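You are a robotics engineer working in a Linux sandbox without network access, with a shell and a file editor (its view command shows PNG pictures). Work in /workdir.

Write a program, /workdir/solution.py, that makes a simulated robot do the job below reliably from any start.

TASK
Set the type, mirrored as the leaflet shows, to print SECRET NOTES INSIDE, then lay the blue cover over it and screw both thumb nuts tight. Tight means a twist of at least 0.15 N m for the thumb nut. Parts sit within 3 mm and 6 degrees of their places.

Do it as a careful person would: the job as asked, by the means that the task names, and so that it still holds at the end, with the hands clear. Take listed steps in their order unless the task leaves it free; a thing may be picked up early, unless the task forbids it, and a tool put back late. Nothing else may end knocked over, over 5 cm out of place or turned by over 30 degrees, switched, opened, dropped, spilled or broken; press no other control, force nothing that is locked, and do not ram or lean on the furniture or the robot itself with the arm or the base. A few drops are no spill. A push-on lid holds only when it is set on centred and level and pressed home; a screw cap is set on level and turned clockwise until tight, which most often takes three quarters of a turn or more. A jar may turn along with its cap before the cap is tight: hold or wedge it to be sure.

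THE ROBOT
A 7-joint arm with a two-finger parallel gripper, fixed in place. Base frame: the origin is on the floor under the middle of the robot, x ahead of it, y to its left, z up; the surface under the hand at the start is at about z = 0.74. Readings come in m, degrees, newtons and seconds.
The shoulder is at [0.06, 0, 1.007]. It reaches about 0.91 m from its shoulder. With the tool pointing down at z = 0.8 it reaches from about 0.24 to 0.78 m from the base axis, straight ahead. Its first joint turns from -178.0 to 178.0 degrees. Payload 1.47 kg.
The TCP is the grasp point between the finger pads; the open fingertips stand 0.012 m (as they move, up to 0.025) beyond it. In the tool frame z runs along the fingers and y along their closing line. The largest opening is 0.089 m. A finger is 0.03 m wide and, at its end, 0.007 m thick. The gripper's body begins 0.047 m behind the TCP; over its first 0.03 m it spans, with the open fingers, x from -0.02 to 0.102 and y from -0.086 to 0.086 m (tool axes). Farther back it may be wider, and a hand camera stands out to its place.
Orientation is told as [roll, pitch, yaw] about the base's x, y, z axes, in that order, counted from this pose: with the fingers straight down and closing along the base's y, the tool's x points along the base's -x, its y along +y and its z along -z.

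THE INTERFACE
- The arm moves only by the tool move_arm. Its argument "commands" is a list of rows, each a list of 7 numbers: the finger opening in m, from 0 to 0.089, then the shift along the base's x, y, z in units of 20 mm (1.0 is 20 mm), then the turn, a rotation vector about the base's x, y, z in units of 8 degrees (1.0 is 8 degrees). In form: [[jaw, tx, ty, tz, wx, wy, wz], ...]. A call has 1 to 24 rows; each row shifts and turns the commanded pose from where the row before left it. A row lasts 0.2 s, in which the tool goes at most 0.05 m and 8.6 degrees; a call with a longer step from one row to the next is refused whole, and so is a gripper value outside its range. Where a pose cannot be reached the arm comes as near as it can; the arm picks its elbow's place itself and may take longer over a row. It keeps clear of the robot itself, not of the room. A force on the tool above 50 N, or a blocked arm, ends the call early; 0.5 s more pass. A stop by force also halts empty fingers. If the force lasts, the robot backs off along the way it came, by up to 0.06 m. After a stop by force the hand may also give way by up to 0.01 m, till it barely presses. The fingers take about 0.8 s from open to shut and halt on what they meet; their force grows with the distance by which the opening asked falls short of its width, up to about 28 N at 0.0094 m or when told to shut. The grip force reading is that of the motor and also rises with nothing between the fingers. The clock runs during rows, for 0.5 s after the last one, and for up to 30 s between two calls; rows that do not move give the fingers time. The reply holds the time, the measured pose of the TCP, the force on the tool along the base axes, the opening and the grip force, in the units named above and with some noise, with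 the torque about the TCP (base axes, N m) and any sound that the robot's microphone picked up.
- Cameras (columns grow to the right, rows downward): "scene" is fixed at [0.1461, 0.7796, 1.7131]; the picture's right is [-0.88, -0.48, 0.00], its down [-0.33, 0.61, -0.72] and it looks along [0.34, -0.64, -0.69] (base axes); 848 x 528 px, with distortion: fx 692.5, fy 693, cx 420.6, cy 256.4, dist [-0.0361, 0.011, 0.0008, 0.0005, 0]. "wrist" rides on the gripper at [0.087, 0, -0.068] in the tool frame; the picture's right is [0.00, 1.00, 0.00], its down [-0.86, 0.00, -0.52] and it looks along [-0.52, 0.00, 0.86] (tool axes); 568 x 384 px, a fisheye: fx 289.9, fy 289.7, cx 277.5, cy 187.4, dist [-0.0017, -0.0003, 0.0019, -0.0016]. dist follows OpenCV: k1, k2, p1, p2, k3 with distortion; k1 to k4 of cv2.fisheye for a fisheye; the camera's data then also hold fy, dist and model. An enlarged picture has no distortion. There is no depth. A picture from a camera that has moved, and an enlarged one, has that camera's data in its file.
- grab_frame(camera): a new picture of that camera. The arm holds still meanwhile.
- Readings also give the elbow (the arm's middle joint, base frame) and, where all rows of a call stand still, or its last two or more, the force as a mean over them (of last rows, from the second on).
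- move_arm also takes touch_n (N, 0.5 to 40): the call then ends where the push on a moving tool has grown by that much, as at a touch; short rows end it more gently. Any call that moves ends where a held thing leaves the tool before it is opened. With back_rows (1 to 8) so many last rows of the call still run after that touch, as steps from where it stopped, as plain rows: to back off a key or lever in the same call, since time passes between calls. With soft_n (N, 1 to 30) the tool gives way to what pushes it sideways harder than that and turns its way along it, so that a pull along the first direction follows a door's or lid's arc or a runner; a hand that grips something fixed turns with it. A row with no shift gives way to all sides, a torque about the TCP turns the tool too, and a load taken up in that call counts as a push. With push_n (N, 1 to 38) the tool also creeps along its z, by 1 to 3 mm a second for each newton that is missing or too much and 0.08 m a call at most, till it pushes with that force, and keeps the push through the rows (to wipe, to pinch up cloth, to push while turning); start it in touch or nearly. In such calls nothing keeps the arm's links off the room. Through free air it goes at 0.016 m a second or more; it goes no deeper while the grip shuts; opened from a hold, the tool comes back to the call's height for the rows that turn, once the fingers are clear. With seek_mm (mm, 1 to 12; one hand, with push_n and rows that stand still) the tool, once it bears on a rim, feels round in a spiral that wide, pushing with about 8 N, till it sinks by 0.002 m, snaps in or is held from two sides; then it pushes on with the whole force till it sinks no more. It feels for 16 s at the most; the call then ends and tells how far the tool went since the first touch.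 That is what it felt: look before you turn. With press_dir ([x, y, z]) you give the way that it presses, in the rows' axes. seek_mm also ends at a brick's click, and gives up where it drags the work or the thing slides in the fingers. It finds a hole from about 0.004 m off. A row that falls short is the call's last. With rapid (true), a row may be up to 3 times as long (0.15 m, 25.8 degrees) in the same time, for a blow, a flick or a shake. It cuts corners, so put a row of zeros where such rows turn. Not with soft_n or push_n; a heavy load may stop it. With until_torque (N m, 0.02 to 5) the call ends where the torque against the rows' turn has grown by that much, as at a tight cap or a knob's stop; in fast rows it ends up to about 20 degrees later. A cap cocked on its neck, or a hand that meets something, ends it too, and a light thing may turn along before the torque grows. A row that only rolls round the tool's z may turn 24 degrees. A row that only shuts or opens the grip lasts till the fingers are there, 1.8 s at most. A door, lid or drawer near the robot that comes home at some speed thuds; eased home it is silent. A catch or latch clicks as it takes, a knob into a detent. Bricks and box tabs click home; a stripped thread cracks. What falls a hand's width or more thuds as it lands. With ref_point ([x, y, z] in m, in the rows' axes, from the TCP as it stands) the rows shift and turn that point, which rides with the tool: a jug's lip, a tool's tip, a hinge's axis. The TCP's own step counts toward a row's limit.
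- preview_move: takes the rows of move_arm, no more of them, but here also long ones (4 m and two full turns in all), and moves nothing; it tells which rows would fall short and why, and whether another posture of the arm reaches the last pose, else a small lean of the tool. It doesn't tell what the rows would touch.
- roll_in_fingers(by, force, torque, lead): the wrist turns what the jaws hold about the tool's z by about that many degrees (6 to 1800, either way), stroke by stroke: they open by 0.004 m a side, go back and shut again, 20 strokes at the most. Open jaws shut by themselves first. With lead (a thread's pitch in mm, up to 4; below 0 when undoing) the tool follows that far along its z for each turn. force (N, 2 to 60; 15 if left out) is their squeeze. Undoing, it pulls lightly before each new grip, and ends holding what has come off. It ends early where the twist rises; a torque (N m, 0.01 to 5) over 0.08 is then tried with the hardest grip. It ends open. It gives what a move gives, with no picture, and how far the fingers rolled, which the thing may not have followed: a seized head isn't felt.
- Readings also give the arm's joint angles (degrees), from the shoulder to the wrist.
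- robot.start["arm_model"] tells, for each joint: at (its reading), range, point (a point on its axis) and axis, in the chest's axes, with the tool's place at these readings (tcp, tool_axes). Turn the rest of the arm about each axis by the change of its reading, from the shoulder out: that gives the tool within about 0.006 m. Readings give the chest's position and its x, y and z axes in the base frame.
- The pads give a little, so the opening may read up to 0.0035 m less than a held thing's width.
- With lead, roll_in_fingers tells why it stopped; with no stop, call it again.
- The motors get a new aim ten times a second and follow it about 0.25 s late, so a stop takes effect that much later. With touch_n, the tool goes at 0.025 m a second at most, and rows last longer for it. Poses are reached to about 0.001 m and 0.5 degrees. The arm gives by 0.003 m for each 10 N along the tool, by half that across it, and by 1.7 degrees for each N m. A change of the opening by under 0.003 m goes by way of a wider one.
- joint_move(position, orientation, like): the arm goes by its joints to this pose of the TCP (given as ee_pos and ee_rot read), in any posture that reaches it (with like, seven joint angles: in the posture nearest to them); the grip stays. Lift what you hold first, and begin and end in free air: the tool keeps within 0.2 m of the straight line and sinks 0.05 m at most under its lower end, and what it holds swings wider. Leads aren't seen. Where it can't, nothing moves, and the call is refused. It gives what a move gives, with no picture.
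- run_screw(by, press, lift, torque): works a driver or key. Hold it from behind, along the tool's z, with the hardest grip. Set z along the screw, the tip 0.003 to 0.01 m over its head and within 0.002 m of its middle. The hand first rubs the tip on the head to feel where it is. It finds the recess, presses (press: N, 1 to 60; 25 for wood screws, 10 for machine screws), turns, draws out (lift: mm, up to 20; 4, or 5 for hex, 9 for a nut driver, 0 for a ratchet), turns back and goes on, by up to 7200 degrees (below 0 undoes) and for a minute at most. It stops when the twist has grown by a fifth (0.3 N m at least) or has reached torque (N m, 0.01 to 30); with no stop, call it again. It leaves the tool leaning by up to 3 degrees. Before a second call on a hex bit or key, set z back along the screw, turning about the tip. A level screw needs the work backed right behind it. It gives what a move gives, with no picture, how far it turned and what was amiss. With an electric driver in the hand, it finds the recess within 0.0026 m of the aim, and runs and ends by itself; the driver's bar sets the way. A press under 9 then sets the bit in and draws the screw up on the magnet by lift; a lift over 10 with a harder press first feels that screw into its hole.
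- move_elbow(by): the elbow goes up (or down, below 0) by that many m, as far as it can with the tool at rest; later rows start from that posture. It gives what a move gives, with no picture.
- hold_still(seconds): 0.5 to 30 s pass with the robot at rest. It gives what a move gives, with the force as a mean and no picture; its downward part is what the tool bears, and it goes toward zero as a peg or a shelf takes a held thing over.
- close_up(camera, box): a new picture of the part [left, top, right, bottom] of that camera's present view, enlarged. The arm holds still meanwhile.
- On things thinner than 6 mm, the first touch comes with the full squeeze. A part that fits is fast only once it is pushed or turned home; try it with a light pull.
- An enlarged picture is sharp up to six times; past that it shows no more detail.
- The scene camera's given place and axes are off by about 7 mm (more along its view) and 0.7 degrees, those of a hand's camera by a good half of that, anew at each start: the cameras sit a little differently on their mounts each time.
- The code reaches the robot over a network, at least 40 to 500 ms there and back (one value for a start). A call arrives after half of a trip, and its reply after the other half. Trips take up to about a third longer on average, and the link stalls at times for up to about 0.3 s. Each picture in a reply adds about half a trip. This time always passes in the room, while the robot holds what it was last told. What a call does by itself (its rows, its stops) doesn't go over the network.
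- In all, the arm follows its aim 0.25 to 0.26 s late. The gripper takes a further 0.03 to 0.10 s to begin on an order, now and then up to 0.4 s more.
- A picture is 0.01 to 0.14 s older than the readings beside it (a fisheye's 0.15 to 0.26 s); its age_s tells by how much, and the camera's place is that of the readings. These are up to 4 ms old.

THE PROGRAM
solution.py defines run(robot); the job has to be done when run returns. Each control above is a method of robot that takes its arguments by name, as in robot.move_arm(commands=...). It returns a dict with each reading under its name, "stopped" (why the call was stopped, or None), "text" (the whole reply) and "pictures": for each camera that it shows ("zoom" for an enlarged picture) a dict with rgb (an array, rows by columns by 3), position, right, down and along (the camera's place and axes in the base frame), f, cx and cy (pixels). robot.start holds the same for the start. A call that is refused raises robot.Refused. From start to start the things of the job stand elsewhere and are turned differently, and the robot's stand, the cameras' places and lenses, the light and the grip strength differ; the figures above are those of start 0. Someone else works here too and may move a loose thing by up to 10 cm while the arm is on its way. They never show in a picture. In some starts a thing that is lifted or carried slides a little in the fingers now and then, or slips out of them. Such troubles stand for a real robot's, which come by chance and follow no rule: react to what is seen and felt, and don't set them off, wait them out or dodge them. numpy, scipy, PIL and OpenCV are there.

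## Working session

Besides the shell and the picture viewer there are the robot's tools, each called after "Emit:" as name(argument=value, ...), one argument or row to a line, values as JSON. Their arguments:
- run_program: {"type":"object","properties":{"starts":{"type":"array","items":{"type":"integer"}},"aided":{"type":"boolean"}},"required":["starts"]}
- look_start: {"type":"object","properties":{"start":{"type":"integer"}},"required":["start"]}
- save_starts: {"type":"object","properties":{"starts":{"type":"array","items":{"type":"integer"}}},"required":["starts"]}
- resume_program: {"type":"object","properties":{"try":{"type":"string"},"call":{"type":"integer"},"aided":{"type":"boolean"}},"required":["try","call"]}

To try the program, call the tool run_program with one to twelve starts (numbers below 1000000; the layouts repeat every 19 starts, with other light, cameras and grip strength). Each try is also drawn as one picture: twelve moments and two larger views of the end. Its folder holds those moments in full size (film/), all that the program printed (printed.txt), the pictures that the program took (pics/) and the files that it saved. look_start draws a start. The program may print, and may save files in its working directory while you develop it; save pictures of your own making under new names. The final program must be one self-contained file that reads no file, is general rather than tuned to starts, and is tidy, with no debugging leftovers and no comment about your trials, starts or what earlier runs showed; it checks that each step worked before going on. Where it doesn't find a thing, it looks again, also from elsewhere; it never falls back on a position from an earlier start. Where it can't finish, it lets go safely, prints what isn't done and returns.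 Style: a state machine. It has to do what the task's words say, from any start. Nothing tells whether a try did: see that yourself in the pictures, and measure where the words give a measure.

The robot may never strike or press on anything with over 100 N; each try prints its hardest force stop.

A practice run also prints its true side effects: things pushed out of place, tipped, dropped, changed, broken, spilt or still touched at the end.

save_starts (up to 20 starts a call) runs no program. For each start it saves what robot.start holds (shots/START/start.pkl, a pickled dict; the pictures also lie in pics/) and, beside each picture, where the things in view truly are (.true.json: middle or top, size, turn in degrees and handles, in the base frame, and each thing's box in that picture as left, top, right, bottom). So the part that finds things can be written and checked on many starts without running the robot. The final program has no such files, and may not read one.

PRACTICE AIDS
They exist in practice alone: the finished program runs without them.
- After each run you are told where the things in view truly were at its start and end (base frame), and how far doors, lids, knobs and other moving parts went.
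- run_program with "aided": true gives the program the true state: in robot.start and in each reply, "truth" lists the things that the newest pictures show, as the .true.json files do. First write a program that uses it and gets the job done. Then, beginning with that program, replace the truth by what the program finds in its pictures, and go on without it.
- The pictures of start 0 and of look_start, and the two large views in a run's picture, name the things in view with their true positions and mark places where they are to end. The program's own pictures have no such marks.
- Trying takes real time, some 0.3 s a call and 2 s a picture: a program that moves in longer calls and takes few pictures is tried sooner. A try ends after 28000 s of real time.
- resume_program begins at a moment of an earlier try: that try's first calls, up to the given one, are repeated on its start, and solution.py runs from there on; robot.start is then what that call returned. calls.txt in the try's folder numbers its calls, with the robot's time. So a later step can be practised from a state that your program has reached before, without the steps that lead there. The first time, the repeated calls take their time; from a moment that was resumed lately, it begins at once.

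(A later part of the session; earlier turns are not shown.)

View /workdir/dev/m.png

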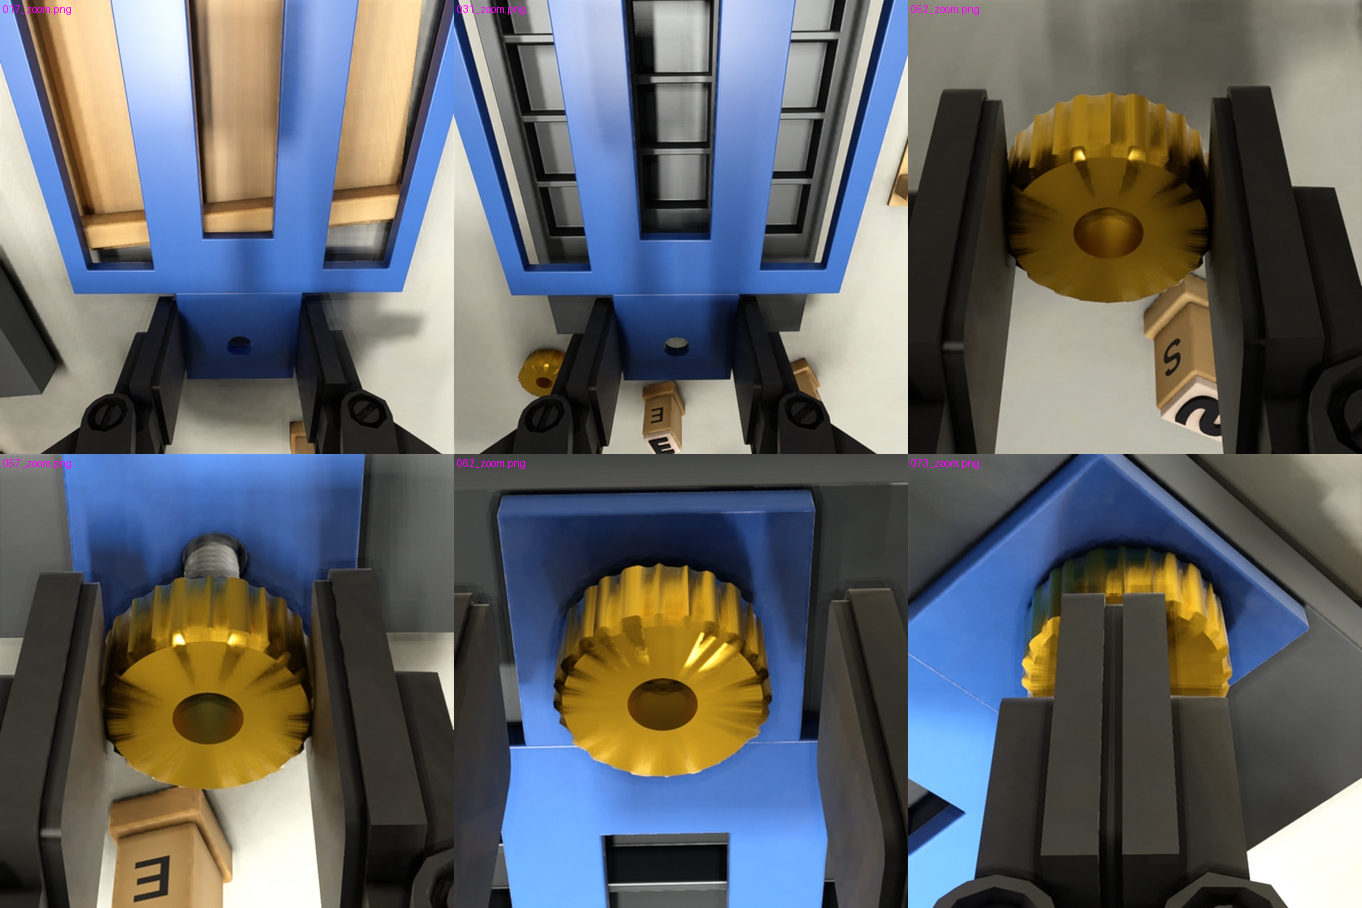

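```bash
cd /workdir && wc -l src/* && cat dev/build.sh && cat src/a_base.py
```

```text
  197 src/a_base.py
  476 src/b_vision.py
  107 src/c_arm.py
  172 src/d_world.py
  381 src/e_job.py
   16 src/f_rest.py
 1349 total
#!/bin/bash
cd /workdir; cat src/[a-z]_*.py $1 > solution.py; python3 -m py_compile solution.py && echo built
"""Set the type SECRET NOTES INSIDE, lay the blue cover over it and tighten both thumb nuts.

Lengths are in m, angles in degrees, poses are 4 x 4 matrices in the base frame. The hand's
frame has its origin in the TCP, z up the tool, y along the closing line and the camera on -x.
"""
import itertools
from collections import Counter
from dataclasses import dataclass
from functools import cache

import cv2
import numpy as np
from scipy.ndimage import gaussian_filter1d, map_coordinates
from scipy.optimize import least_squares, minimize
from scipy.spatial import cKDTree
from scipy.spatial.transform import Rotation

import time  #DBG
_LOG = []  #DBG
def log(*a):  #DBG
    line = ' '.join(str(np.round(x, 4).tolist()) if isinstance(x, (np.ndarray, float, np.floating)) else str(x) for x in a)  #DBG
    if _LOG: _LOG[0].write(line + '\n'); _LOG[0].flush()  #DBG
    else: print(line)  #DBG
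# The robot
SHOULDER = np.array([0.06, 0.0, 1.007])
WRIST_BACK, WRIST_OFFSET, WRIST_REACH = 0.2468, 0.076, 0.638
CAMERA_AT = np.array([-0.0865, 0.0, 0.0678])
CAMERA_AXES = np.array([[0.0, 1.0, 0.0], [0.85596, 0.0, 0.51704], [0.51704, 0.0, -0.85596]])
OPEN = 0.089
CARRY, APPROACH = 0.095, 0.065
UP = np.array([0.0, 0.0, 1.0])
STILL = (np.zeros(3), np.zeros(3))

# The plate: x runs along the lines from left to right, y towards the first line
LINES = ("SECRET", "NOTES", "INSIDE")
CELLS = [(letter, ((len(word) - 1) / 2 - i) * 0.022, (1 - row) * 0.037)
         for row, word in enumerate(LINES) for i, letter in enumerate(word)]
PLATE_HALF, PLATE_TOP, CELL_HALF, CELL_FLOOR = (0.1162, 0.0561), 0.015, (0.00995, 0.012), 0.008
STUD_X, STUD_TOP = 0.098, 0.032

# The loose things, each with its origin in the middle of its underside
FOOT = ((-0.0094, -0.0114, 0.0), (0.0094, 0.0114, 0.0075))
STEM = ((-0.0078, -0.0097, 0.0075), (0.0078, 0.0097, 0.0285))
RUBBER = ((-0.0073, -0.0088, 0.0285), (0.0073, 0.0088, 0.0305))
LETTER_HEIGHT = 0.0314
NUT_RADIUS, NUT_HEIGHT = 0.0135, 0.012
COVER_BODY, COVER_TAB, COVER_THICK, COVER_REST = (0.074, 0.054), (0.116, 0.021), 0.004, 0.012
LEAFLET_HALF, LEAFLET_SLOPE, LEAFLET_LEAN = 0.212, 0.305, 30.0

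# Outlines of the mirrored letters in tenths of a mm; a second outline is a hole
GLYPHS = {
    "S": "-22 -69 -39 -61 -47 -53 -54 -33 -52 -11 -48 -4 -35 7 -19 13 10 19 17 24 20 32 14 41 3 44"
         " -16 43 -44 35 -44 63 -4 70 14 70 27 67 41 60 51 47 54 34 52 14 47 5 37 -3 22 -10"
         " -10 -18 -16 -23 -18 -30 -16 -37 -12 -40 0 -44 23 -42 52 -32 52 -61 18 -70 -8 -70",
    "E": "-50 -70 -50 -42 12 -42 12 -11 -43 -11 -43 17 12 17 12 42 -47 42 -47 70 50 70 50 -70",
    "C": "-57 -61 -57 -30 -26 -42 -12 -42 0 -38 10 -32 18 -19 20 0 18 19 10 32 0 38 -12 42 -26 42"
         " -57 30 -57 61 -34 69 -9 70 15 67 31 59 48 42 58 14 58 -14 48 -42 31 -59 15 -67 -9 -70"
         " -34 -69",
    "R": "-61 -70 -42 -27 -35 -15 -26 -6 -38 7 -44 19 -45 41 -37 56 -24 66 -6 70 60 70 60 -70"
         " 24 -70 24 -18 9 -18 3 -21 -5 -30 -24 -70 | -3 12 10 8 24 8 24 43 2 42 -6 37 -9 24",
    "T": "-18 -70 -18 42 -61 42 -61 70 61 70 61 42 18 42 18 -70",
    "N": "-62 -70 -62 70 -27 70 -27 -18 22 70 62 70 62 -70 27 -70 27 18 -22 -70",
    "O": "-13 -70 -37 -60 -54 -40 -62 -13 -62 13 -54 40 -37 60 -13 70 13 70 37 60 54 40 62 13"
         " 62 -13 54 -40 37 -60 13 -70 | -7 -43 7 -43 20 -33 28 -10 28 10 20 33 7 43 -7 43 -20 33"
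         " -28 10 -28 -10 -20 -33",
    "I": "-18 -70 -18 70 18 70 18 -70",
    "D": "-34 -59 -50 -43 -57 -29 -62 0 -57 29 -50 43 -34 59 -18 66 0 70 61 70 61 -70 0 -70"
         " -18 -66 | 6 -42 26 -42 26 42 6 42 -10 35 -20 24 -25 0 -20 -24 -10 -35",
}
SAME_BOTH_WAYS = "NOI"


# ---------------------------------------------------------------- geometry

def frame(at=(0.0, 0.0, 0.0), yaw=0.0, pitch=0.0, roll=0.0):
    pose = np.eye(4)
    pose[:3, :3] = Rotation.from_euler("xyz", [roll, pitch, yaw], degrees=True).as_matrix()
    pose[:3, 3] = at
    return pose


def apply(pose, points):
    return np.asarray(points, float) @ pose[:3, :3].T + pose[:3, 3]


def inverse(pose):
    return np.linalg.inv(pose)


def shifted(pose, by):
    return frame(by) @ pose


def raised(pose, by):
    return shifted(pose, by * UP)


def place_of(pose):
    return pose[:3, 3].copy()


def yaw_of(pose):
    return np.degrees(np.arctan2(-pose[0, 1], pose[1, 1]))


def pitch_of(pose):
    return np.degrees(np.arctan2(-pose[2, 0], pose[2, 2]))


def lean_of(pose):
    return np.degrees(np.arccos(np.clip(pose[2, 2], -1, 1)))


def wrap(angle, period=360.0):
    return (angle + period / 2) % period - period / 2


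def apart(a, b):
    """Horizontal distance between two poses."""
    return np.linalg.norm(a[:2, 3] - b[:2, 3])


def azimuth(point):
    return np.degrees(np.arctan2(point[1] - SHOULDER[1], point[0] - SHOULDER[0]))


def twist_of(pose):
    """The hand's yaw against the arm's plane; the last joint has its ends next to 0 and 360."""
    return (yaw_of(pose) - azimuth(place_of(pose))) % 360


def reachable(pose, spare=0.0, end=20):
    axis = pose[:3, 2]
    flange = place_of(pose) + WRIST_BACK * axis - SHOULDER
    along = flange @ axis
    across = np.linalg.norm(flange - along * axis) - WRIST_OFFSET
    near = np.hypot(*pose[:2, 3]) < 0.26
    return (np.hypot(along, across) <= WRIST_REACH + spare and not near
            and end <= twist_of(pose) <= 360 - end)


def step_from(a, b):
    """The shift and the turn that lead from one pose to another."""
    turn = Rotation.from_matrix(b[:3, :3] @ a[:3, :3].T).as_rotvec(degrees=True)
    return place_of(b) - place_of(a), turn


def between(start, goal, stride=0.04):
    """Hand poses on the straight way to the goal, turning the way that the last joint allows."""
    a, b = place_of(start), place_of(goal)
    turn = wrap(yaw_of(goal) - yaw_of(start))
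    if abs(turn) > 10:
        turn = twist_of(goal) - twist_of(start) + azimuth(b) - azimuth(a)
    tilt = pitch_of(goal) - pitch_of(start)
    count = int(max(np.linalg.norm(b - a) / stride, np.hypot(turn, tilt) / 7.5)) + 1
    return [frame(a + (b - a) * s, yaw_of(start) + turn * s, pitch_of(start) + tilt * s)
            for s in np.arange(1, count + 1) / count]


def camera_over(point, yaw, pitch):
    """The hand pose that puts the camera at this point."""
    return frame(point, yaw, pitch) @ frame(-CAMERA_AT)


def corners(box):
    return np.array(list(itertools.product(*zip(*box))))


def grid(*axes):
    return np.stack(np.meshgrid(*axes, indexing="ij"), -1).reshape(-1, len(axes))


def circle(radius, z, count=24):
    angle = np.arange(count) * 2 * np.pi / count
    return np.stack([radius * np.cos(angle), radius * np.sin(angle), np.full(count, z)], 1)


def fingertip(opening):
    """How far the fingertips stand beyond the TCP."""
    return np.interp(opening, [0.02, 0.04, 0.06, OPEN], [0.0254, 0.0241, 0.0211, 0.012])


def hand_boxes(opening):
    """The hand as boxes: fingertips, fingers, their links and the body, then what lies behind."""
    half, tip, links = opening / 2, fingertip(opening), 0.052 + 0.4 * opening
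    return np.array([
        ((-0.015, half, -tip), (0.015, half + 0.007, 0.018 - tip)),
        ((-0.015, -half - 0.007, -tip), (0.015, -half, 0.018 - tip)),
        ((-0.016, half, 0.018 - tip), (0.016, half + 0.017, 0.05)),
        ((-0.016, -half - 0.017, 0.018 - tip), (0.016, -half, 0.05)),
        ((-0.016, -links, 0.035), (0.016, links, 0.08)),
        ((-0.025, -0.052, 0.047), (0.025, 0.052, 0.08)),
        ((-0.038, -links, 0.08), (0.057, links, 0.14)),
        ((-0.110, -0.020, 0.05), (-0.030, 0.020, 0.125)),
        ((-0.060, -0.060, 0.14), (0.060, 0.060, 0.30))])
```

```bash
cd /workdir && cat src/b_vision.py
```

```text
# ---------------------------------------------------------------- pictures

def pixels(lens, rays):
    """Pixels of rays given in the camera's axes; a whole wrist picture is a fisheye's."""
    if lens.get("model") == "fisheye":
        radius = np.hypot(rays[..., 0], rays[..., 1]) + 1e-12
        angle = np.arctan2(radius, rays[..., 2])
        gain = angle * np.polyval([*lens["dist"][::-1], 1.0], angle ** 2) / radius
    else:
        gain = 1 / np.maximum(rays[..., 2], 1e-3)
    return (rays[..., :2] * gain[..., None] * [lens["f"], lens.get("fy", lens["f"])]
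            + [lens["cx"], lens["cy"]])


class View:
    """A wrist picture with its camera, corrected for how the camera really sits."""

    def __init__(self, picture, opening, mount, white):
        self.picture = picture
        rgb = cv2.GaussianBlur(np.asarray(picture["rgb"], np.float32) / white, (0, 0), 0.6)
        self.grey = rgb.mean(2)
        self.light = self.grey / (cv2.GaussianBlur(self.grey, (0, 0), 15) + 12)
        self.warmth = (rgb[..., 0] - rgb[..., 2]) / (rgb[..., 0] + rgb[..., 2] + 16)
        self.blue = np.clip(-self.warmth, 0, None)
        u, _, vt = np.linalg.svd([picture["right"], picture["down"], picture["along"]])
        self.given_axes = u @ vt
        self.hand = np.eye(4)
        self.hand[:3, :3] = self.given_axes.T @ CAMERA_AXES
        self.hand[:3, 3] = picture["position"] - self.hand[:3, :3] @ CAMERA_AT
        self.set_mount(mount)
        self.clear = np.ones(self.grey.shape, np.float32)
        for box in hand_boxes(opening)[:6]:
            self.hide(apply(self.hand, corners(box + [[-0.001], [0.001]])))

    def set_mount(self, mount):
        self.axes = Rotation.from_rotvec(mount[3:]).as_matrix() @ self.given_axes
        self.eye = np.asarray(self.picture["position"]) + mount[:3] @ self.given_axes

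    def project(self, points):
        return pixels(self.picture, (np.asarray(points) - self.eye) @ self.axes.T)

    def scale(self, point):
        """Pixels for each m at that point."""
        return self.picture["f"] / np.linalg.norm(point - self.eye, axis=-1)

    def silhouette(self, points):
        mask = np.zeros(self.grey.shape, np.uint8)
        hull = cv2.convexHull(np.round(self.project(points) * 8).astype(np.int32))
        return cv2.fillConvexPoly(mask, hull, 1, shift=3) > 0

    def hide(self, points):
        """Mark what a convex thing with these corners covers."""
        self.clear[self.silhouette(points)] = 0

    def sample(self, channel, points):
        return read(channel, self.project(points))

    def sees(self, points):
        return self.sample(self.clear, points) > 0.99

    def chart(self, channel, middle, half, step):
        """A channel and its clear part as seen from straight above, x to the right, y down."""
        line = np.arange(-round(half / step), round(half / step) + 1) * step
        points = np.stack([*np.meshgrid(line, line), np.zeros((len(line),) * 2)], -1) + middle
        uv = self.project(points).astype(np.float32)
        return (cv2.remap(channel, uv, None, cv2.INTER_LINEAR, borderMode=cv2.BORDER_REPLICATE),
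                cv2.remap(self.clear, uv, None, cv2.INTER_LINEAR) > 0.99, points)

    def footprint(self, z):
        """Middle and half width of what an enlarged picture shows at that height."""
        lens = self.picture
        height, width = self.grey.shape
        rays = np.c_[(grid([0, width], [0, height]) - [lens["cx"], lens["cy"]]) / lens["f"],
                     np.ones(4)] @ self.axes
        rays[:, 2] = np.minimum(rays[:, 2], -0.5 * np.hypot(rays[:, 0], rays[:, 1]))
        ground = self.eye + rays * ((z - self.eye[2]) / rays[:, 2:])
        return (ground.min(0) + ground.max(0)) / 2, np.ptp(ground, axis=0).max() / 2


def read(channel, uv):
    return map_coordinates(channel, [uv[..., 1], uv[..., 0]], order=1)


# ---------------------------------------------------------------- fitting outlines

def sides(half, z, middle=(0.0, 0.0), spacing=0.005):
    """Points on a level rectangle, each with its outward direction."""
    edges = []
    for axis, sign in itertools.product((0, 1), (1, -1)):
        count = int(2 * half[1 - axis] / spacing)
        part = np.zeros((count, 2, 3))
        part[:, 0] = (*middle, z)
        part[:, 0, axis] += sign * half[axis]
        part[:, 0, 1 - axis] += np.linspace(-1, 1, count) * (half[1 - axis] - 0.003)
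        part[:, 1, axis] = sign
        edges.append(part)
    return np.concatenate(edges)


def facing(view, pose, edges):
    """How squarely the wall under each edge faces the camera, below 0 if it is turned away."""
    sight = apply(inverse(pose), view.eye) - edges[:, 0]
    return (sight * edges[:, 1]).sum(1) / np.linalg.norm(sight, axis=1)


def inward(edges):
    return edges * [[1], [-1]]


def lowered_walls(view, pose, edges, thickness):
    """The silhouette of a slab: its lower edge where its wall is seen, else its upper one."""
    edges = edges.copy()
    edges[facing(view, pose, edges) > 0, 0, 2] -= thickness
    return edges


PLATE_RIM = sides(PLATE_HALF, PLATE_TOP)
CELL_RIMS = np.concatenate([sides(CELL_HALF, PLATE_TOP, (x, y), 0.0045) for _, x, y in CELLS])


def plate_edges(view, pose):
    """The plate's edges that show well from here, with the direction in which it gets lighter."""
    wall = -facing(view, pose, CELL_RIMS) * 0.006 * view.scale(place_of(pose))
    return np.concatenate([lowered_walls(view, pose, PLATE_RIM, PLATE_TOP), CELL_RIMS[wall > 2.5]])


@cache
def cover_rim():
    body, tab = sides(COVER_BODY, COVER_THICK), sides(COVER_TAB, COVER_THICK)
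    slots = [sides((0.011 * len(word) - 0.0015, 0.0105), COVER_THICK, (0, (1 - row) * 0.037))
             for row, word in enumerate(LINES)]
    return np.concatenate([body[abs(body[:, 0, 1]) > COVER_TAB[1] + 0.002],
                           tab[abs(tab[:, 0, 0]) > COVER_BODY[0] + 0.002], *map(inward, slots)])


def cover_edges(view, pose):
    return inward(lowered_walls(view, pose, cover_rim(), COVER_THICK))


def nut_edges(view, pose):
    rim = np.stack([circle(NUT_RADIUS - 0.0003, NUT_HEIGHT - 0.0005, 72), circle(1, 0, 72)], 1)
    return inward(lowered_walls(view, pose, rim, NUT_HEIGHT - 0.001))


def trace(view, channel, pose, edges, reach, contrast):
    """Find each edge across its direction; gives the points found, their pixels and normals."""
    points, rising = apply(pose, edges[:, 0]), edges[:, 1] @ pose[:3, :3].T
    uv = view.project(points)
    along = view.project(points + 1e-4 * np.cross(pose[:3, 2], rising)) - uv
    along /= np.linalg.norm(along, axis=1, keepdims=True)
    normal = along[:, ::-1] * [-1, 1]
    normal *= np.sign(((view.project(points + 1e-4 * rising) - uv) * normal).sum(1))[:, None]
    reach = max(2.0, reach * view.scale(place_of(pose)))
    steps = np.arange(-reach, reach + 0.01, 0.25)
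    line = uv[:, None] + steps[:, None] * normal[:, None]
    profile = sum(read(channel, line + k * along[:, None]) for k in (-1.5, 0, 1.5)) / 3
    slope = gaussian_filter1d(np.gradient(profile, steps, axis=1), 2, axis=1)
    seen = (read(view.clear, line) > 0.99).all(1)
    peak = slope.argmax(1).clip(1, len(steps) - 2)
    a, b, c = (slope[np.arange(len(peak)), peak + k] for k in (-1, 0, 1))
    offset = steps[peak] + 0.25 * np.clip(0.5 * (a - c) / (a - 2 * b + c - 1e-9), -1, 1)
    good = seen & (b > contrast) & (peak > 1) & (peak < len(steps) - 2)
    return edges[good, 0], (uv + offset[:, None] * normal)[good], normal[good], seen.sum()


def misfit(view, pose, found):
    points, uv, normal, _ = found
    return ((view.project(apply(pose, points)) - uv) * normal).sum(1)


def nudged(pose, change, freedoms):
    """The pose moved in its own axes; freedoms 0 to 5 are x, y, z, roll, pitch and yaw."""
    full = np.zeros(6)
    full[list(freedoms)] = change
    return pose @ frame(full[:3] / 1000, *full[:2:-1])


LEVEL, FREE = (0, 1, 5), (0, 1, 2, 3, 4, 5)


def fit_edges(view, channel, pose, edges_of, freedoms, reaches, contrast=0.02, slack=0.0003):
    """Fit a thing's edges; gives its pose, the share of its edges that fit and what was found."""
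    for reach in reaches:
        found = trace(view, channel, pose, edges_of(view, pose), reach, contrast)
        if len(found[0]) < 12:
            return pose, 0.0, found
        tolerance = max(0.7, slack * view.scale(place_of(pose)))
        change = least_squares(
            lambda x: np.r_[misfit(view, nudged(pose, x, freedoms), found), 0.05 * x],
            np.zeros(len(freedoms)), loss="cauchy", f_scale=tolerance * max(0.5, reach / 0.003)).x
        pose = nudged(pose, change, freedoms)
    return pose, (abs(misfit(view, pose, found)) < tolerance).sum() / found[3], found


def search(view, channel, edges, z, middle, half, yaws, step=0.002):
    """The level pose at which a flat outline best matches the picture."""
    image, clear, points = view.chart(channel, (*middle[:2], z + edges[0, 0, 2]), half, step)
    slopes = np.stack(np.gradient(cv2.GaussianBlur(image, (0, 0), 1.5))[::-1], -1)
    slopes /= np.linalg.norm(slopes, axis=-1, keepdims=True) + 0.015
    slopes *= cv2.erode(clear.astype(np.uint8), np.ones((7, 7)))[..., None]
    size = int(np.linalg.norm(edges[:, 0, :2], axis=1).max() / step) + 2
    best = (-1.0, None)
    for yaw in yaws:
        turned = apply(frame(yaw=yaw), edges)
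        column, row = np.round(turned[:, 0, :2] / step).astype(int).T + size
        stencil = np.zeros((2 * size + 1, 2 * size + 1, 2), np.float32)
        stencil[row, column] = turned[:, 1, :2] / len(edges)
        score = sum(cv2.filter2D(slopes[..., k], -1, stencil[..., k],
                                 borderType=cv2.BORDER_CONSTANT) for k in (0, 1))
        if score.max() > best[0]:
            best = (score.max(), frame((*points.reshape(-1, 3)[score.argmax(), :2], z), yaw))
    return best[1], best[0]


# ---------------------------------------------------------------- finding the things

def find_plate(view, table, middle, half, yaw=-90.0, spread=90):
    yaws = yaw + np.arange(-spread, spread + 1, 2)
    return search(view, view.light, PLATE_RIM, table, middle, half, yaws)


def find_cover(view, z, middle, half):
    return search(view, view.blue, inward(cover_rim()), z, middle, half, np.arange(-180, 0, 2.5))


def find_leaflet(view, table):
    """The middle of the leaflet's lower edge, by its blue figure and the panel around that."""
    def is_blue(x, y):
        return (((abs(x) < 0.136) & (abs(y - 0.179) < 0.089) | (abs(x) < 0.192) & (abs(y - 0.179) < 0.032))
                & (np.hypot(abs(x) - 0.167, y - 0.179) > 0.021))

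    spots = grid(np.linspace(-0.21, 0.21, 29), np.linspace(0.06, 0.29, 16), [0.0])
    wanted = is_blue(spots[:, 0], spots[:, 1]).astype(float)
    wanted = (wanted - wanted.mean()) / np.linalg.norm(wanted - wanted.mean())
    blue = cv2.morphologyEx((view.blue > 0.2).astype(np.float32), cv2.MORPH_CLOSE, np.ones((31, 31)))
    blue = cv2.GaussianBlur(blue, (0, 0), 3)
    best = (0.5, None)
    slope = frame(roll=90 - LEAFLET_LEAN)
    places = grid(np.arange(0.6, 1.05, 0.015), np.arange(-0.5, 0.5, 0.015), [table])
    for yaw in range(-110, -69, 5):
        seen = view.sample(blue, places[:, None] + apply(frame(yaw=yaw) @ slope, spots))
        score = seen @ wanted / (np.linalg.norm(seen - seen.mean(1, keepdims=True), axis=1) + 1)
        if score.max() > best[0]:
            best = (score.max(), frame(places[score.argmax()], yaw))
    if best[1] is None:
        return None
    panel = apply(slope, sides((0.197, 0.095), 0.0, (0, 0.178), 0.01))
    pose, share, _ = fit_edges(view, view.light, best[1], lambda *_: panel, LEVEL,
                               (0.02, 0.012, 0.006, 0.004), slack=0.003)
    log("leaflet fit", place_of(pose), yaw_of(pose), share)  #DBG
    return pose if share > 0.5 else best[1]


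@cache
def glyph(letter, blur):
    """The letter as a picture of ink, 0.1 mm to the pixel, with y running down."""
    ink = np.zeros((241, 241), np.uint8)
    outlines = [np.array(part.split(), np.int32).reshape(-1, 2) + 120
                for part in GLYPHS[letter].split("|")]
    return cv2.GaussianBlur(cv2.fillPoly(ink, outlines, 1).astype(np.float32), (0, 0), blur)


def unit(values):
    values = values - values.mean(-1, keepdims=True)
    return values / (np.linalg.norm(values, axis=-1, keepdims=True) + 1e-9)


BLOT = grid(*[np.linspace(-0.011, 0.011, 29)] * 2, [0.0])
FACE = grid(np.linspace(-0.0068, 0.0068, 28), np.linspace(-0.008, 0.008, 33), [LETTER_HEIGHT])
SHADING = np.linalg.qr(np.transpose([(FACE[:, 0] / 0.007) ** i * (FACE[:, 1] / 0.008) ** j
                                     for i in range(3) for j in range(3 - i)]))[0]
INSET = 0.0005
PROBES = np.diag([0.2, 0.2, 1.5])


def ink_at(letter, points, blur=3):
    return read(glyph(letter, blur), points[..., :2] * 1e4 + 120)


@cache
def blot_shapes():
    """Each letter at every turn around its centre of ink."""
    names, shapes = [], []
    for letter in GLYPHS:
        ink = ink_at(letter, BLOT)
        centre = ink @ BLOT / ink.sum()
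        for yaw in range(0, 180 if letter in SAME_BOTH_WAYS else 360, 6):
            names.append((letter, yaw, centre))
            shapes.append(unit(ink_at(letter, apply(frame(centre, -yaw), BLOT))))
    return names, np.array(shapes)


def letter_misfit(view, letter, pose):
    """A function that tells, for poses near this one, what the letter leaves unexplained of the
    block's top. The letter is raised, so its walls show, and the light on it is uneven."""
    sight = FACE - apply(inverse(pose), view.eye)
    blur = max(2, round(1e4 / view.scale(apply(pose, FACE[0]))))
    ink = np.max([ink_at(letter, FACE - sight / sight[:, 2:] * depth, blur)
                  for depth in (0, 0.0004, 0.0008)], 0)
    lettered = np.linalg.qr(np.c_[SHADING * (1 - ink)[:, None], ink])[0]

    def rest(poses):
        seen = view.sample(view.grey, np.array([apply(pose, FACE) for pose in poses]))
        plain = seen - seen @ SHADING @ SHADING.T
        left = np.where((plain @ ink)[:, None] < 0, seen - seen @ lettered @ lettered.T, plain)
        grain = np.full((len(seen), 1), 20.0)
        return np.c_[left, grain] / np.linalg.norm(np.c_[plain, grain], axis=1, keepdims=True)
    return rest


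def likeness_of(rest):
    return np.sqrt(max(0.0, 1 - (rest ** 2).sum()))


def fit_letter(view, letter, pose):
    """Fit a standing block by the letter on its top; gives the pose and the likeness, 1 at best."""
    rest = letter_misfit(view, letter, pose)
    nearby = [shifted(pose, by) for by in grid(*[np.linspace(-0.0018, 0.0018, 5)] * 2, [0.0])]
    pose = nearby[(rest(nearby) ** 2).sum(1).argmin()]
    probes = [nudged(np.eye(4), change, LEVEL) for change in np.r_[np.zeros((1, 3)), PROBES, -PROBES]]
    for _ in range(6):
        left = rest(pose @ probes)
        change = np.linalg.lstsq((left[1:4] - left[4:]).T / 2, -left[0], rcond=None)[0]
        pose = nudged(pose, np.clip(change, -3, 3) @ PROBES, LEVEL)
    return pose, likeness_of(rest([pose]))


@dataclass
class Thing:
    kind: str
    pose: np.ndarray
    score: float = 0.0


def block_corners(pose):
    return apply(pose, np.concatenate([corners(FOOT), corners(STEM), corners(RUBBER)]))


def is_wooden(view, pose):
    """Whether wood shows where the block's flanks would, as far as they can be seen."""
    top = view.silhouette(apply(pose, corners(RUBBER) * [1.1, 1.1, 1]))
    flanks = view.silhouette(block_corners(pose)) & (view.clear > 0) & ~top
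    if view.blue[top].mean() > 0.06:
        return False
    return flanks.sum() < 0.3 * top.sum() or np.mean(view.warmth[flanks] > 0.12) > 0.6


def read_letter(view, blot, centre, table):
    """The block that best explains a dark blot around that centre, or None."""
    names, shapes = blot_shapes()
    likeness = shapes @ unit(blot)
    tried, fits = [], []
    for index in np.argsort(-likeness)[:30]:
        letter, yaw, ink = names[index]
        if likeness[index] < max(0.7, likeness.max() - 0.1):
            break
        if all(letter != other or abs(wrap(yaw - turn)) > 30 for other, turn in tried):
            tried.append((letter, yaw))
            guess = frame((*centre[:2], table), yaw) @ frame(-ink)
            fits.append(Thing(letter, *fit_letter(view, letter, guess)))
    return max(fits, key=lambda fit: fit.score, default=None)


def find_blocks(view, table):
    """The blocks that stand on the table, each with its letter."""
    step = 0.0004
    area = view.footprint(table + LETTER_HEIGHT)
    grey, clear, points = view.chart(view.grey, *area, step)
    wood = cv2.blur(np.float32(view.chart(view.warmth, *area, step)[0] > 0.15), (65, 65))
    paper = cv2.dilate(cv2.GaussianBlur(grey, (0, 0), 1), np.ones((21, 21)))
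    blocks = []
    for darker in (0.6, 0.45, 0.72):
        count, labels, stats, centres = cv2.connectedComponentsWithStats(
            np.uint8((grey < darker * paper) & clear), connectivity=4)
        for label in range(1, count):
            width, height, size = stats[label, 2:] * [step, step, step ** 2]
            column, row = centres[label].astype(int)
            centre = points[row, column]
            if (not (30e-6 < size < 160e-6 and 0.010 < max(width, height) < 0.021)
                    or wood[row, column] < 0.02
                    or any(apart(frame(centre), block.pose) < 0.012 for block in blocks)):
                continue
            spots = np.round(BLOT[:, :2] / step + centres[label]).astype(int).clip(0, len(grey) - 1)
            block = read_letter(view, 1.0 * (labels[spots[:, 1], spots[:, 0]] == label), centre, table)
            if (block and block.score > 0.89 and view.sees(apply(block.pose, FACE[::5])).all()
                    and is_wooden(view, block.pose)):
                blocks.append(block)
    return blocks


def nut_corners(pose):
    return apply(pose, np.r_[circle(NUT_RADIUS, 0), circle(NUT_RADIUS, NUT_HEIGHT)])


def find_nuts(view, z):
    """The nuts that lie at that height: round, of the right size, yellow and with a hole."""
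    step = 0.001
    warmth, clear, points = view.chart(view.warmth, *view.footprint(z + NUT_HEIGHT), step)
    radius = np.hypot(*np.mgrid[-24:25, -24:25]) * step
    rim, around = (0.010 < radius) & (radius < 0.013), (0.018 < radius) & (radius < 0.024)
    score = cv2.filter2D(np.clip(warmth, 0, 0.9) * clear, -1, rim / rim.sum() - around / around.sum())
    peaks = (score > 0.2) & (score == cv2.dilate(score, np.ones((21, 21))))
    nuts = []
    for centre in points[peaks]:
        pose, share, _ = fit_edges(view, view.warmth, frame((*centre[:2], z)), nut_edges, (0, 1),
                                   (0.005, 0.003, 0.002), contrast=0.01, slack=0.0007)
        if view.sees(nut_corners(pose)).all():
            brass = np.percentile(view.warmth[view.silhouette(nut_corners(pose))], 90)
            beside = view.sample(view.warmth, apply(pose, circle(0.027, NUT_HEIGHT / 2)))
            if (brass > 0.5 and share > 0.4 or share > 0.9) and np.mean(beside > 0.4) < 0.2:
                nuts.append(Thing("nut", pose, share))
    return nuts


def fit_held_block(view, letter, expected):
    """Where a block sits in the fingers, by its letter and the edges of its foot and rubber.
    One picture doesn't tell how low it hangs, so its foot keeps the height that is expected."""
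    rest = letter_misfit(view, letter, view.hand @ expected)
    taps = np.linspace(-2, 2, 9)
    weights = taps * np.exp(-taps ** 2 / 2) / 2.3
    edges = np.array([(FOOT[0][0] + INSET, 0, 0), (RUBBER[0][0], 0, RUBBER[0][2])])
    edges = edges[:, None, None] + grid([0.0], np.linspace(-0.006, 0.006, 7), [0.0])

    def pose_of(x):
        return frame((x[0] / 1000, x[1] / 1000, expected[2, 3]), pitch=2 * x[2])

    def parts(x, blur=0.0002):
        pose = view.hand @ pose_of(x)
        lines = edges + taps[:, None, None] * blur * np.array([0.7, 0, 0.7])
        foot, rubber = view.sample(view.warmth, apply(pose, lines)).mean(2) @ weights
        return likeness_of(rest([pose])), foot, -rubber

    def cost(x, blur):
        return -np.dot(parts(x, blur), (1, 1.5, 0.7))

    def refine(x):
        for blur in (0.0006, 0.0002):
            simplex = x + np.r_[np.zeros((1, 3)), np.eye(3)] * blur * 1000
            x = minimize(cost, x, (blur,), "Nelder-Mead",
                         options={"initial_simplex": simplex, "xatol": 0.02, "fatol": 1e-4}).x
        return x

    trials = [np.array([top - 1.1 * pitch, 0.0, pitch]) + [expected[0, 3] * 1000, 0, 0]
              for top in np.arange(-10, 10.1, 0.8) for pitch in np.arange(-10, 10.1, 1.0)]
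    best = min(map(refine, sorted(trials, key=lambda x: cost(x, 0.0007))[:3]),
               key=lambda x: cost(x, 0.0002))
    likeness, foot, _ = parts(best)
    log("held", (best * [1, 1, 2] - [expected[0, 3] * 1000, 0, 0]).round(2), np.round(parts(best), 3))  #DBG
    return pose_of(best) if likeness > 0.55 and foot > 0.06 else None


def calibrate(views, plate, mount):
    """Fit how the camera sits and where the plate lies to pictures from several sides."""
    found = []
    for view in views:
        pose, _ = find_plate(view, plate[2, 3], place_of(plate), 0.16, yaw_of(plate), 8)
        found.append(fit_edges(view, view.light, pose, plate_edges, FREE, (0.004, 0.003, 0.002))[2])

    def residuals(x):
        for view in views:
            view.set_mount(x[:6] / 1000)
        pose = nudged(plate, x[6:], (0, 1, 2, 5))
        return np.concatenate([misfit(view, pose, edges) for view, edges in zip(views, found)])

    x = np.r_[mount * 1000, np.zeros(4)]
    for scale, reach in ((5.0, 0.003), (1.0, 0.002), (0.4, 0.0015), (0.4, 0.0015)):
        x = least_squares(lambda x: np.r_[residuals(x), 0.02 * x], x, loss="cauchy", f_scale=scale).x
        residuals(x)
        pose = nudged(plate, x[6:], (0, 1, 2, 5))
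        found = [trace(view, view.light, pose, plate_edges(view, pose), reach, 0.02) for view in views]
    shares = [(abs(misfit(view, pose, edges)) < 0.7).sum() / max(edges[3], 60)
              for view, edges in zip(views, found)]
    log("calibration", x.round(2), np.round(shares, 2), [e[3] for e in found], place_of(pose).round(5), yaw_of(pose))  #DBG
    return x[:6] / 1000, pose, min(shares)
```

```bash
cd /workdir && cat src/c_arm.py
```

```text
# ---------------------------------------------------------------- the arm

class Arm:
    """Moves and pictures. It keeps the measured pose, and the aim from which rows count."""

    def __init__(self, robot):
        self.robot = robot
        self.lens = robot.start["pictures"]["wrist"]
        self.mount = np.zeros(6)
        self.white = np.ones(3, np.float32)
        self.bias = np.zeros(3)
        self.jaw = OPEN
        self.calls = 0  #DBG
        self.note(robot.start)

    def note(self, reply, aim=None):
        """Take in a reply; False if the call was stopped or fell short."""
        self.reply = reply
        roll, pitch, yaw = reply["ee_rot"]
        self.pose = frame(reply["ee_pos"] + self.bias, yaw, pitch, roll)
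        self.width = reply["width"]
        done = not reply["stopped"] and "out of reach" not in reply["text"]
        self.aim = aim if done and aim is not None else self.pose
        extra = [l[:150] for l in reply['text'].split('\n') if not l.startswith(('time', 'ee_', 'contact_f', 'ft_t', 'width', 'finger_f', 'joint', 'elbow', 'chest', 'mean force'))]  #DBG
        log('   #%d' % self.calls, 't', reply['time'], place_of(self.pose), reply['ee_rot'], 'e', ((place_of(self.pose) - place_of(self.aim)) * 1000).round(1), 'F', reply['contact_force'], 'Tz', reply['ft_torque'][2], 'w', reply['width'], 'q', [round(q) for q in reply['joint angles']], *extra); self.calls += 1  #DBG
        return done

    def send(self, rows, **options):
        """Run rows of (shift, turn); False if they were stopped or fell short."""
        for first in range(0, len(rows), 24):
            aim, commands = self.aim.copy(), []
            for shift, turn in rows[first:first + 24]:
                aim[:3, 3] += shift
                aim[:3, :3] = Rotation.from_rotvec(turn, degrees=True).as_matrix() @ aim[:3, :3]
                commands.append([float(x) for x in (self.jaw, *shift / 0.02, *turn / 8)])
            reply = self.robot.move_arm(commands=commands, **options)
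            if not self.note(reply, None if "push_n" in options else aim):
                return False
        return True

    def follow(self, poses, rest=0, **options):
        rows = [step_from(a, b) for a, b in zip([self.aim] + poses, poses)]
        done = self.send(rows + [STILL] * rest, **options)
        if done and rest:
            self.aim = shifted(self.aim, 0.2 * (place_of(self.pose) - place_of(self.aim)))
        return done

    def go(self, goal, rest=0, **options):
        return self.follow(between(self.aim, goal), rest, **options)

    def feel(self, goal, force=5.0, stride=0.005, rest=0):
        """Go slowly and stop at a touch; False if something was touched."""
        return self.follow(between(self.aim, goal, stride), rest, touch_n=force)

    def settle(self, goal, tolerance=0.0003, tries=5, turn_tolerance=0.3):
        """Work off the little that the joints' friction leaves of a move."""
        for _ in range(tries):
            shift, turn = step_from(self.pose, goal)
            there = np.hypot(*shift[:2]) < tolerance and abs(shift[2]) < 0.0008
            if there and abs(turn).max() < turn_tolerance or np.linalg.norm(shift) > 0.01:
                break
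            turn = np.clip(turn, -4, 4) * (abs(turn) > turn_tolerance / 2)
            self.send([(0.6 * shift, 0.8 * turn), STILL])

    def jump(self, goal):
        """Go by the joints, into the posture with the elbow up."""
        like = [azimuth(place_of(goal)), 20, 0, 100, 0, 70, 180 - twist_of(goal)]
        self.note(self.robot.joint_move(
            position=[float(x) for x in place_of(goal) - self.bias],
            orientation=[0.0, float(pitch_of(goal)), float(yaw_of(goal))],
            like=[float(x) for x in like]), goal)
        self.send([STILL])

    def mind_elbow(self):
        """Bring the elbow back up if it has swung aside."""
        wrist = apply(self.pose, WRIST_BACK * UP)
        aside = frame(yaw=azimuth(wrist))[:3, 1] @ (self.reply["elbow"] - SHOULDER)
        if abs(aside) > 0.14:
            self.note(self.robot.move_elbow(by=0.2))

    def is_tangled(self):
        """Whether the wrist has turned over or the first joints work against each other."""
        angles = self.reply["joint angles"]
        return angles[5] < 0 or abs(angles[4]) > 100 or abs(angles[2]) > 100

    def grip(self, jaw):
        self.jaw = jaw
        self.send([STILL])
        return self.width

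    def look(self, point=None, half=142):
        """A whole wrist picture, or an enlarged one of half that many pixels around a point."""
        if point is None:
            picture = self.robot.grab_frame(camera="wrist")["pictures"]["wrist"]
        else:
            ray = CAMERA_AXES @ (apply(inverse(self.pose), point) - CAMERA_AT)
            size = np.array(self.lens["rgb"].shape[1::-1])
            middle = np.clip(pixels(self.lens, ray), half, size - half)
            box = [int(x) for x in (*(middle - half), *(middle + half))]
            picture = self.robot.close_up(camera="wrist", box=box)["pictures"]["zoom"]
        view = View(picture, self.width, self.mount, self.white)
        off = place_of(view.hand) - place_of(self.pose)
        log('   #%d picture' % self.calls, 'off', (off * 1000).round(1), 'opening', self.width); self.calls += 1  #DBG
        self.bias = self.bias + 0.3 * np.clip(off, -0.001, 0.001)
        return view
```

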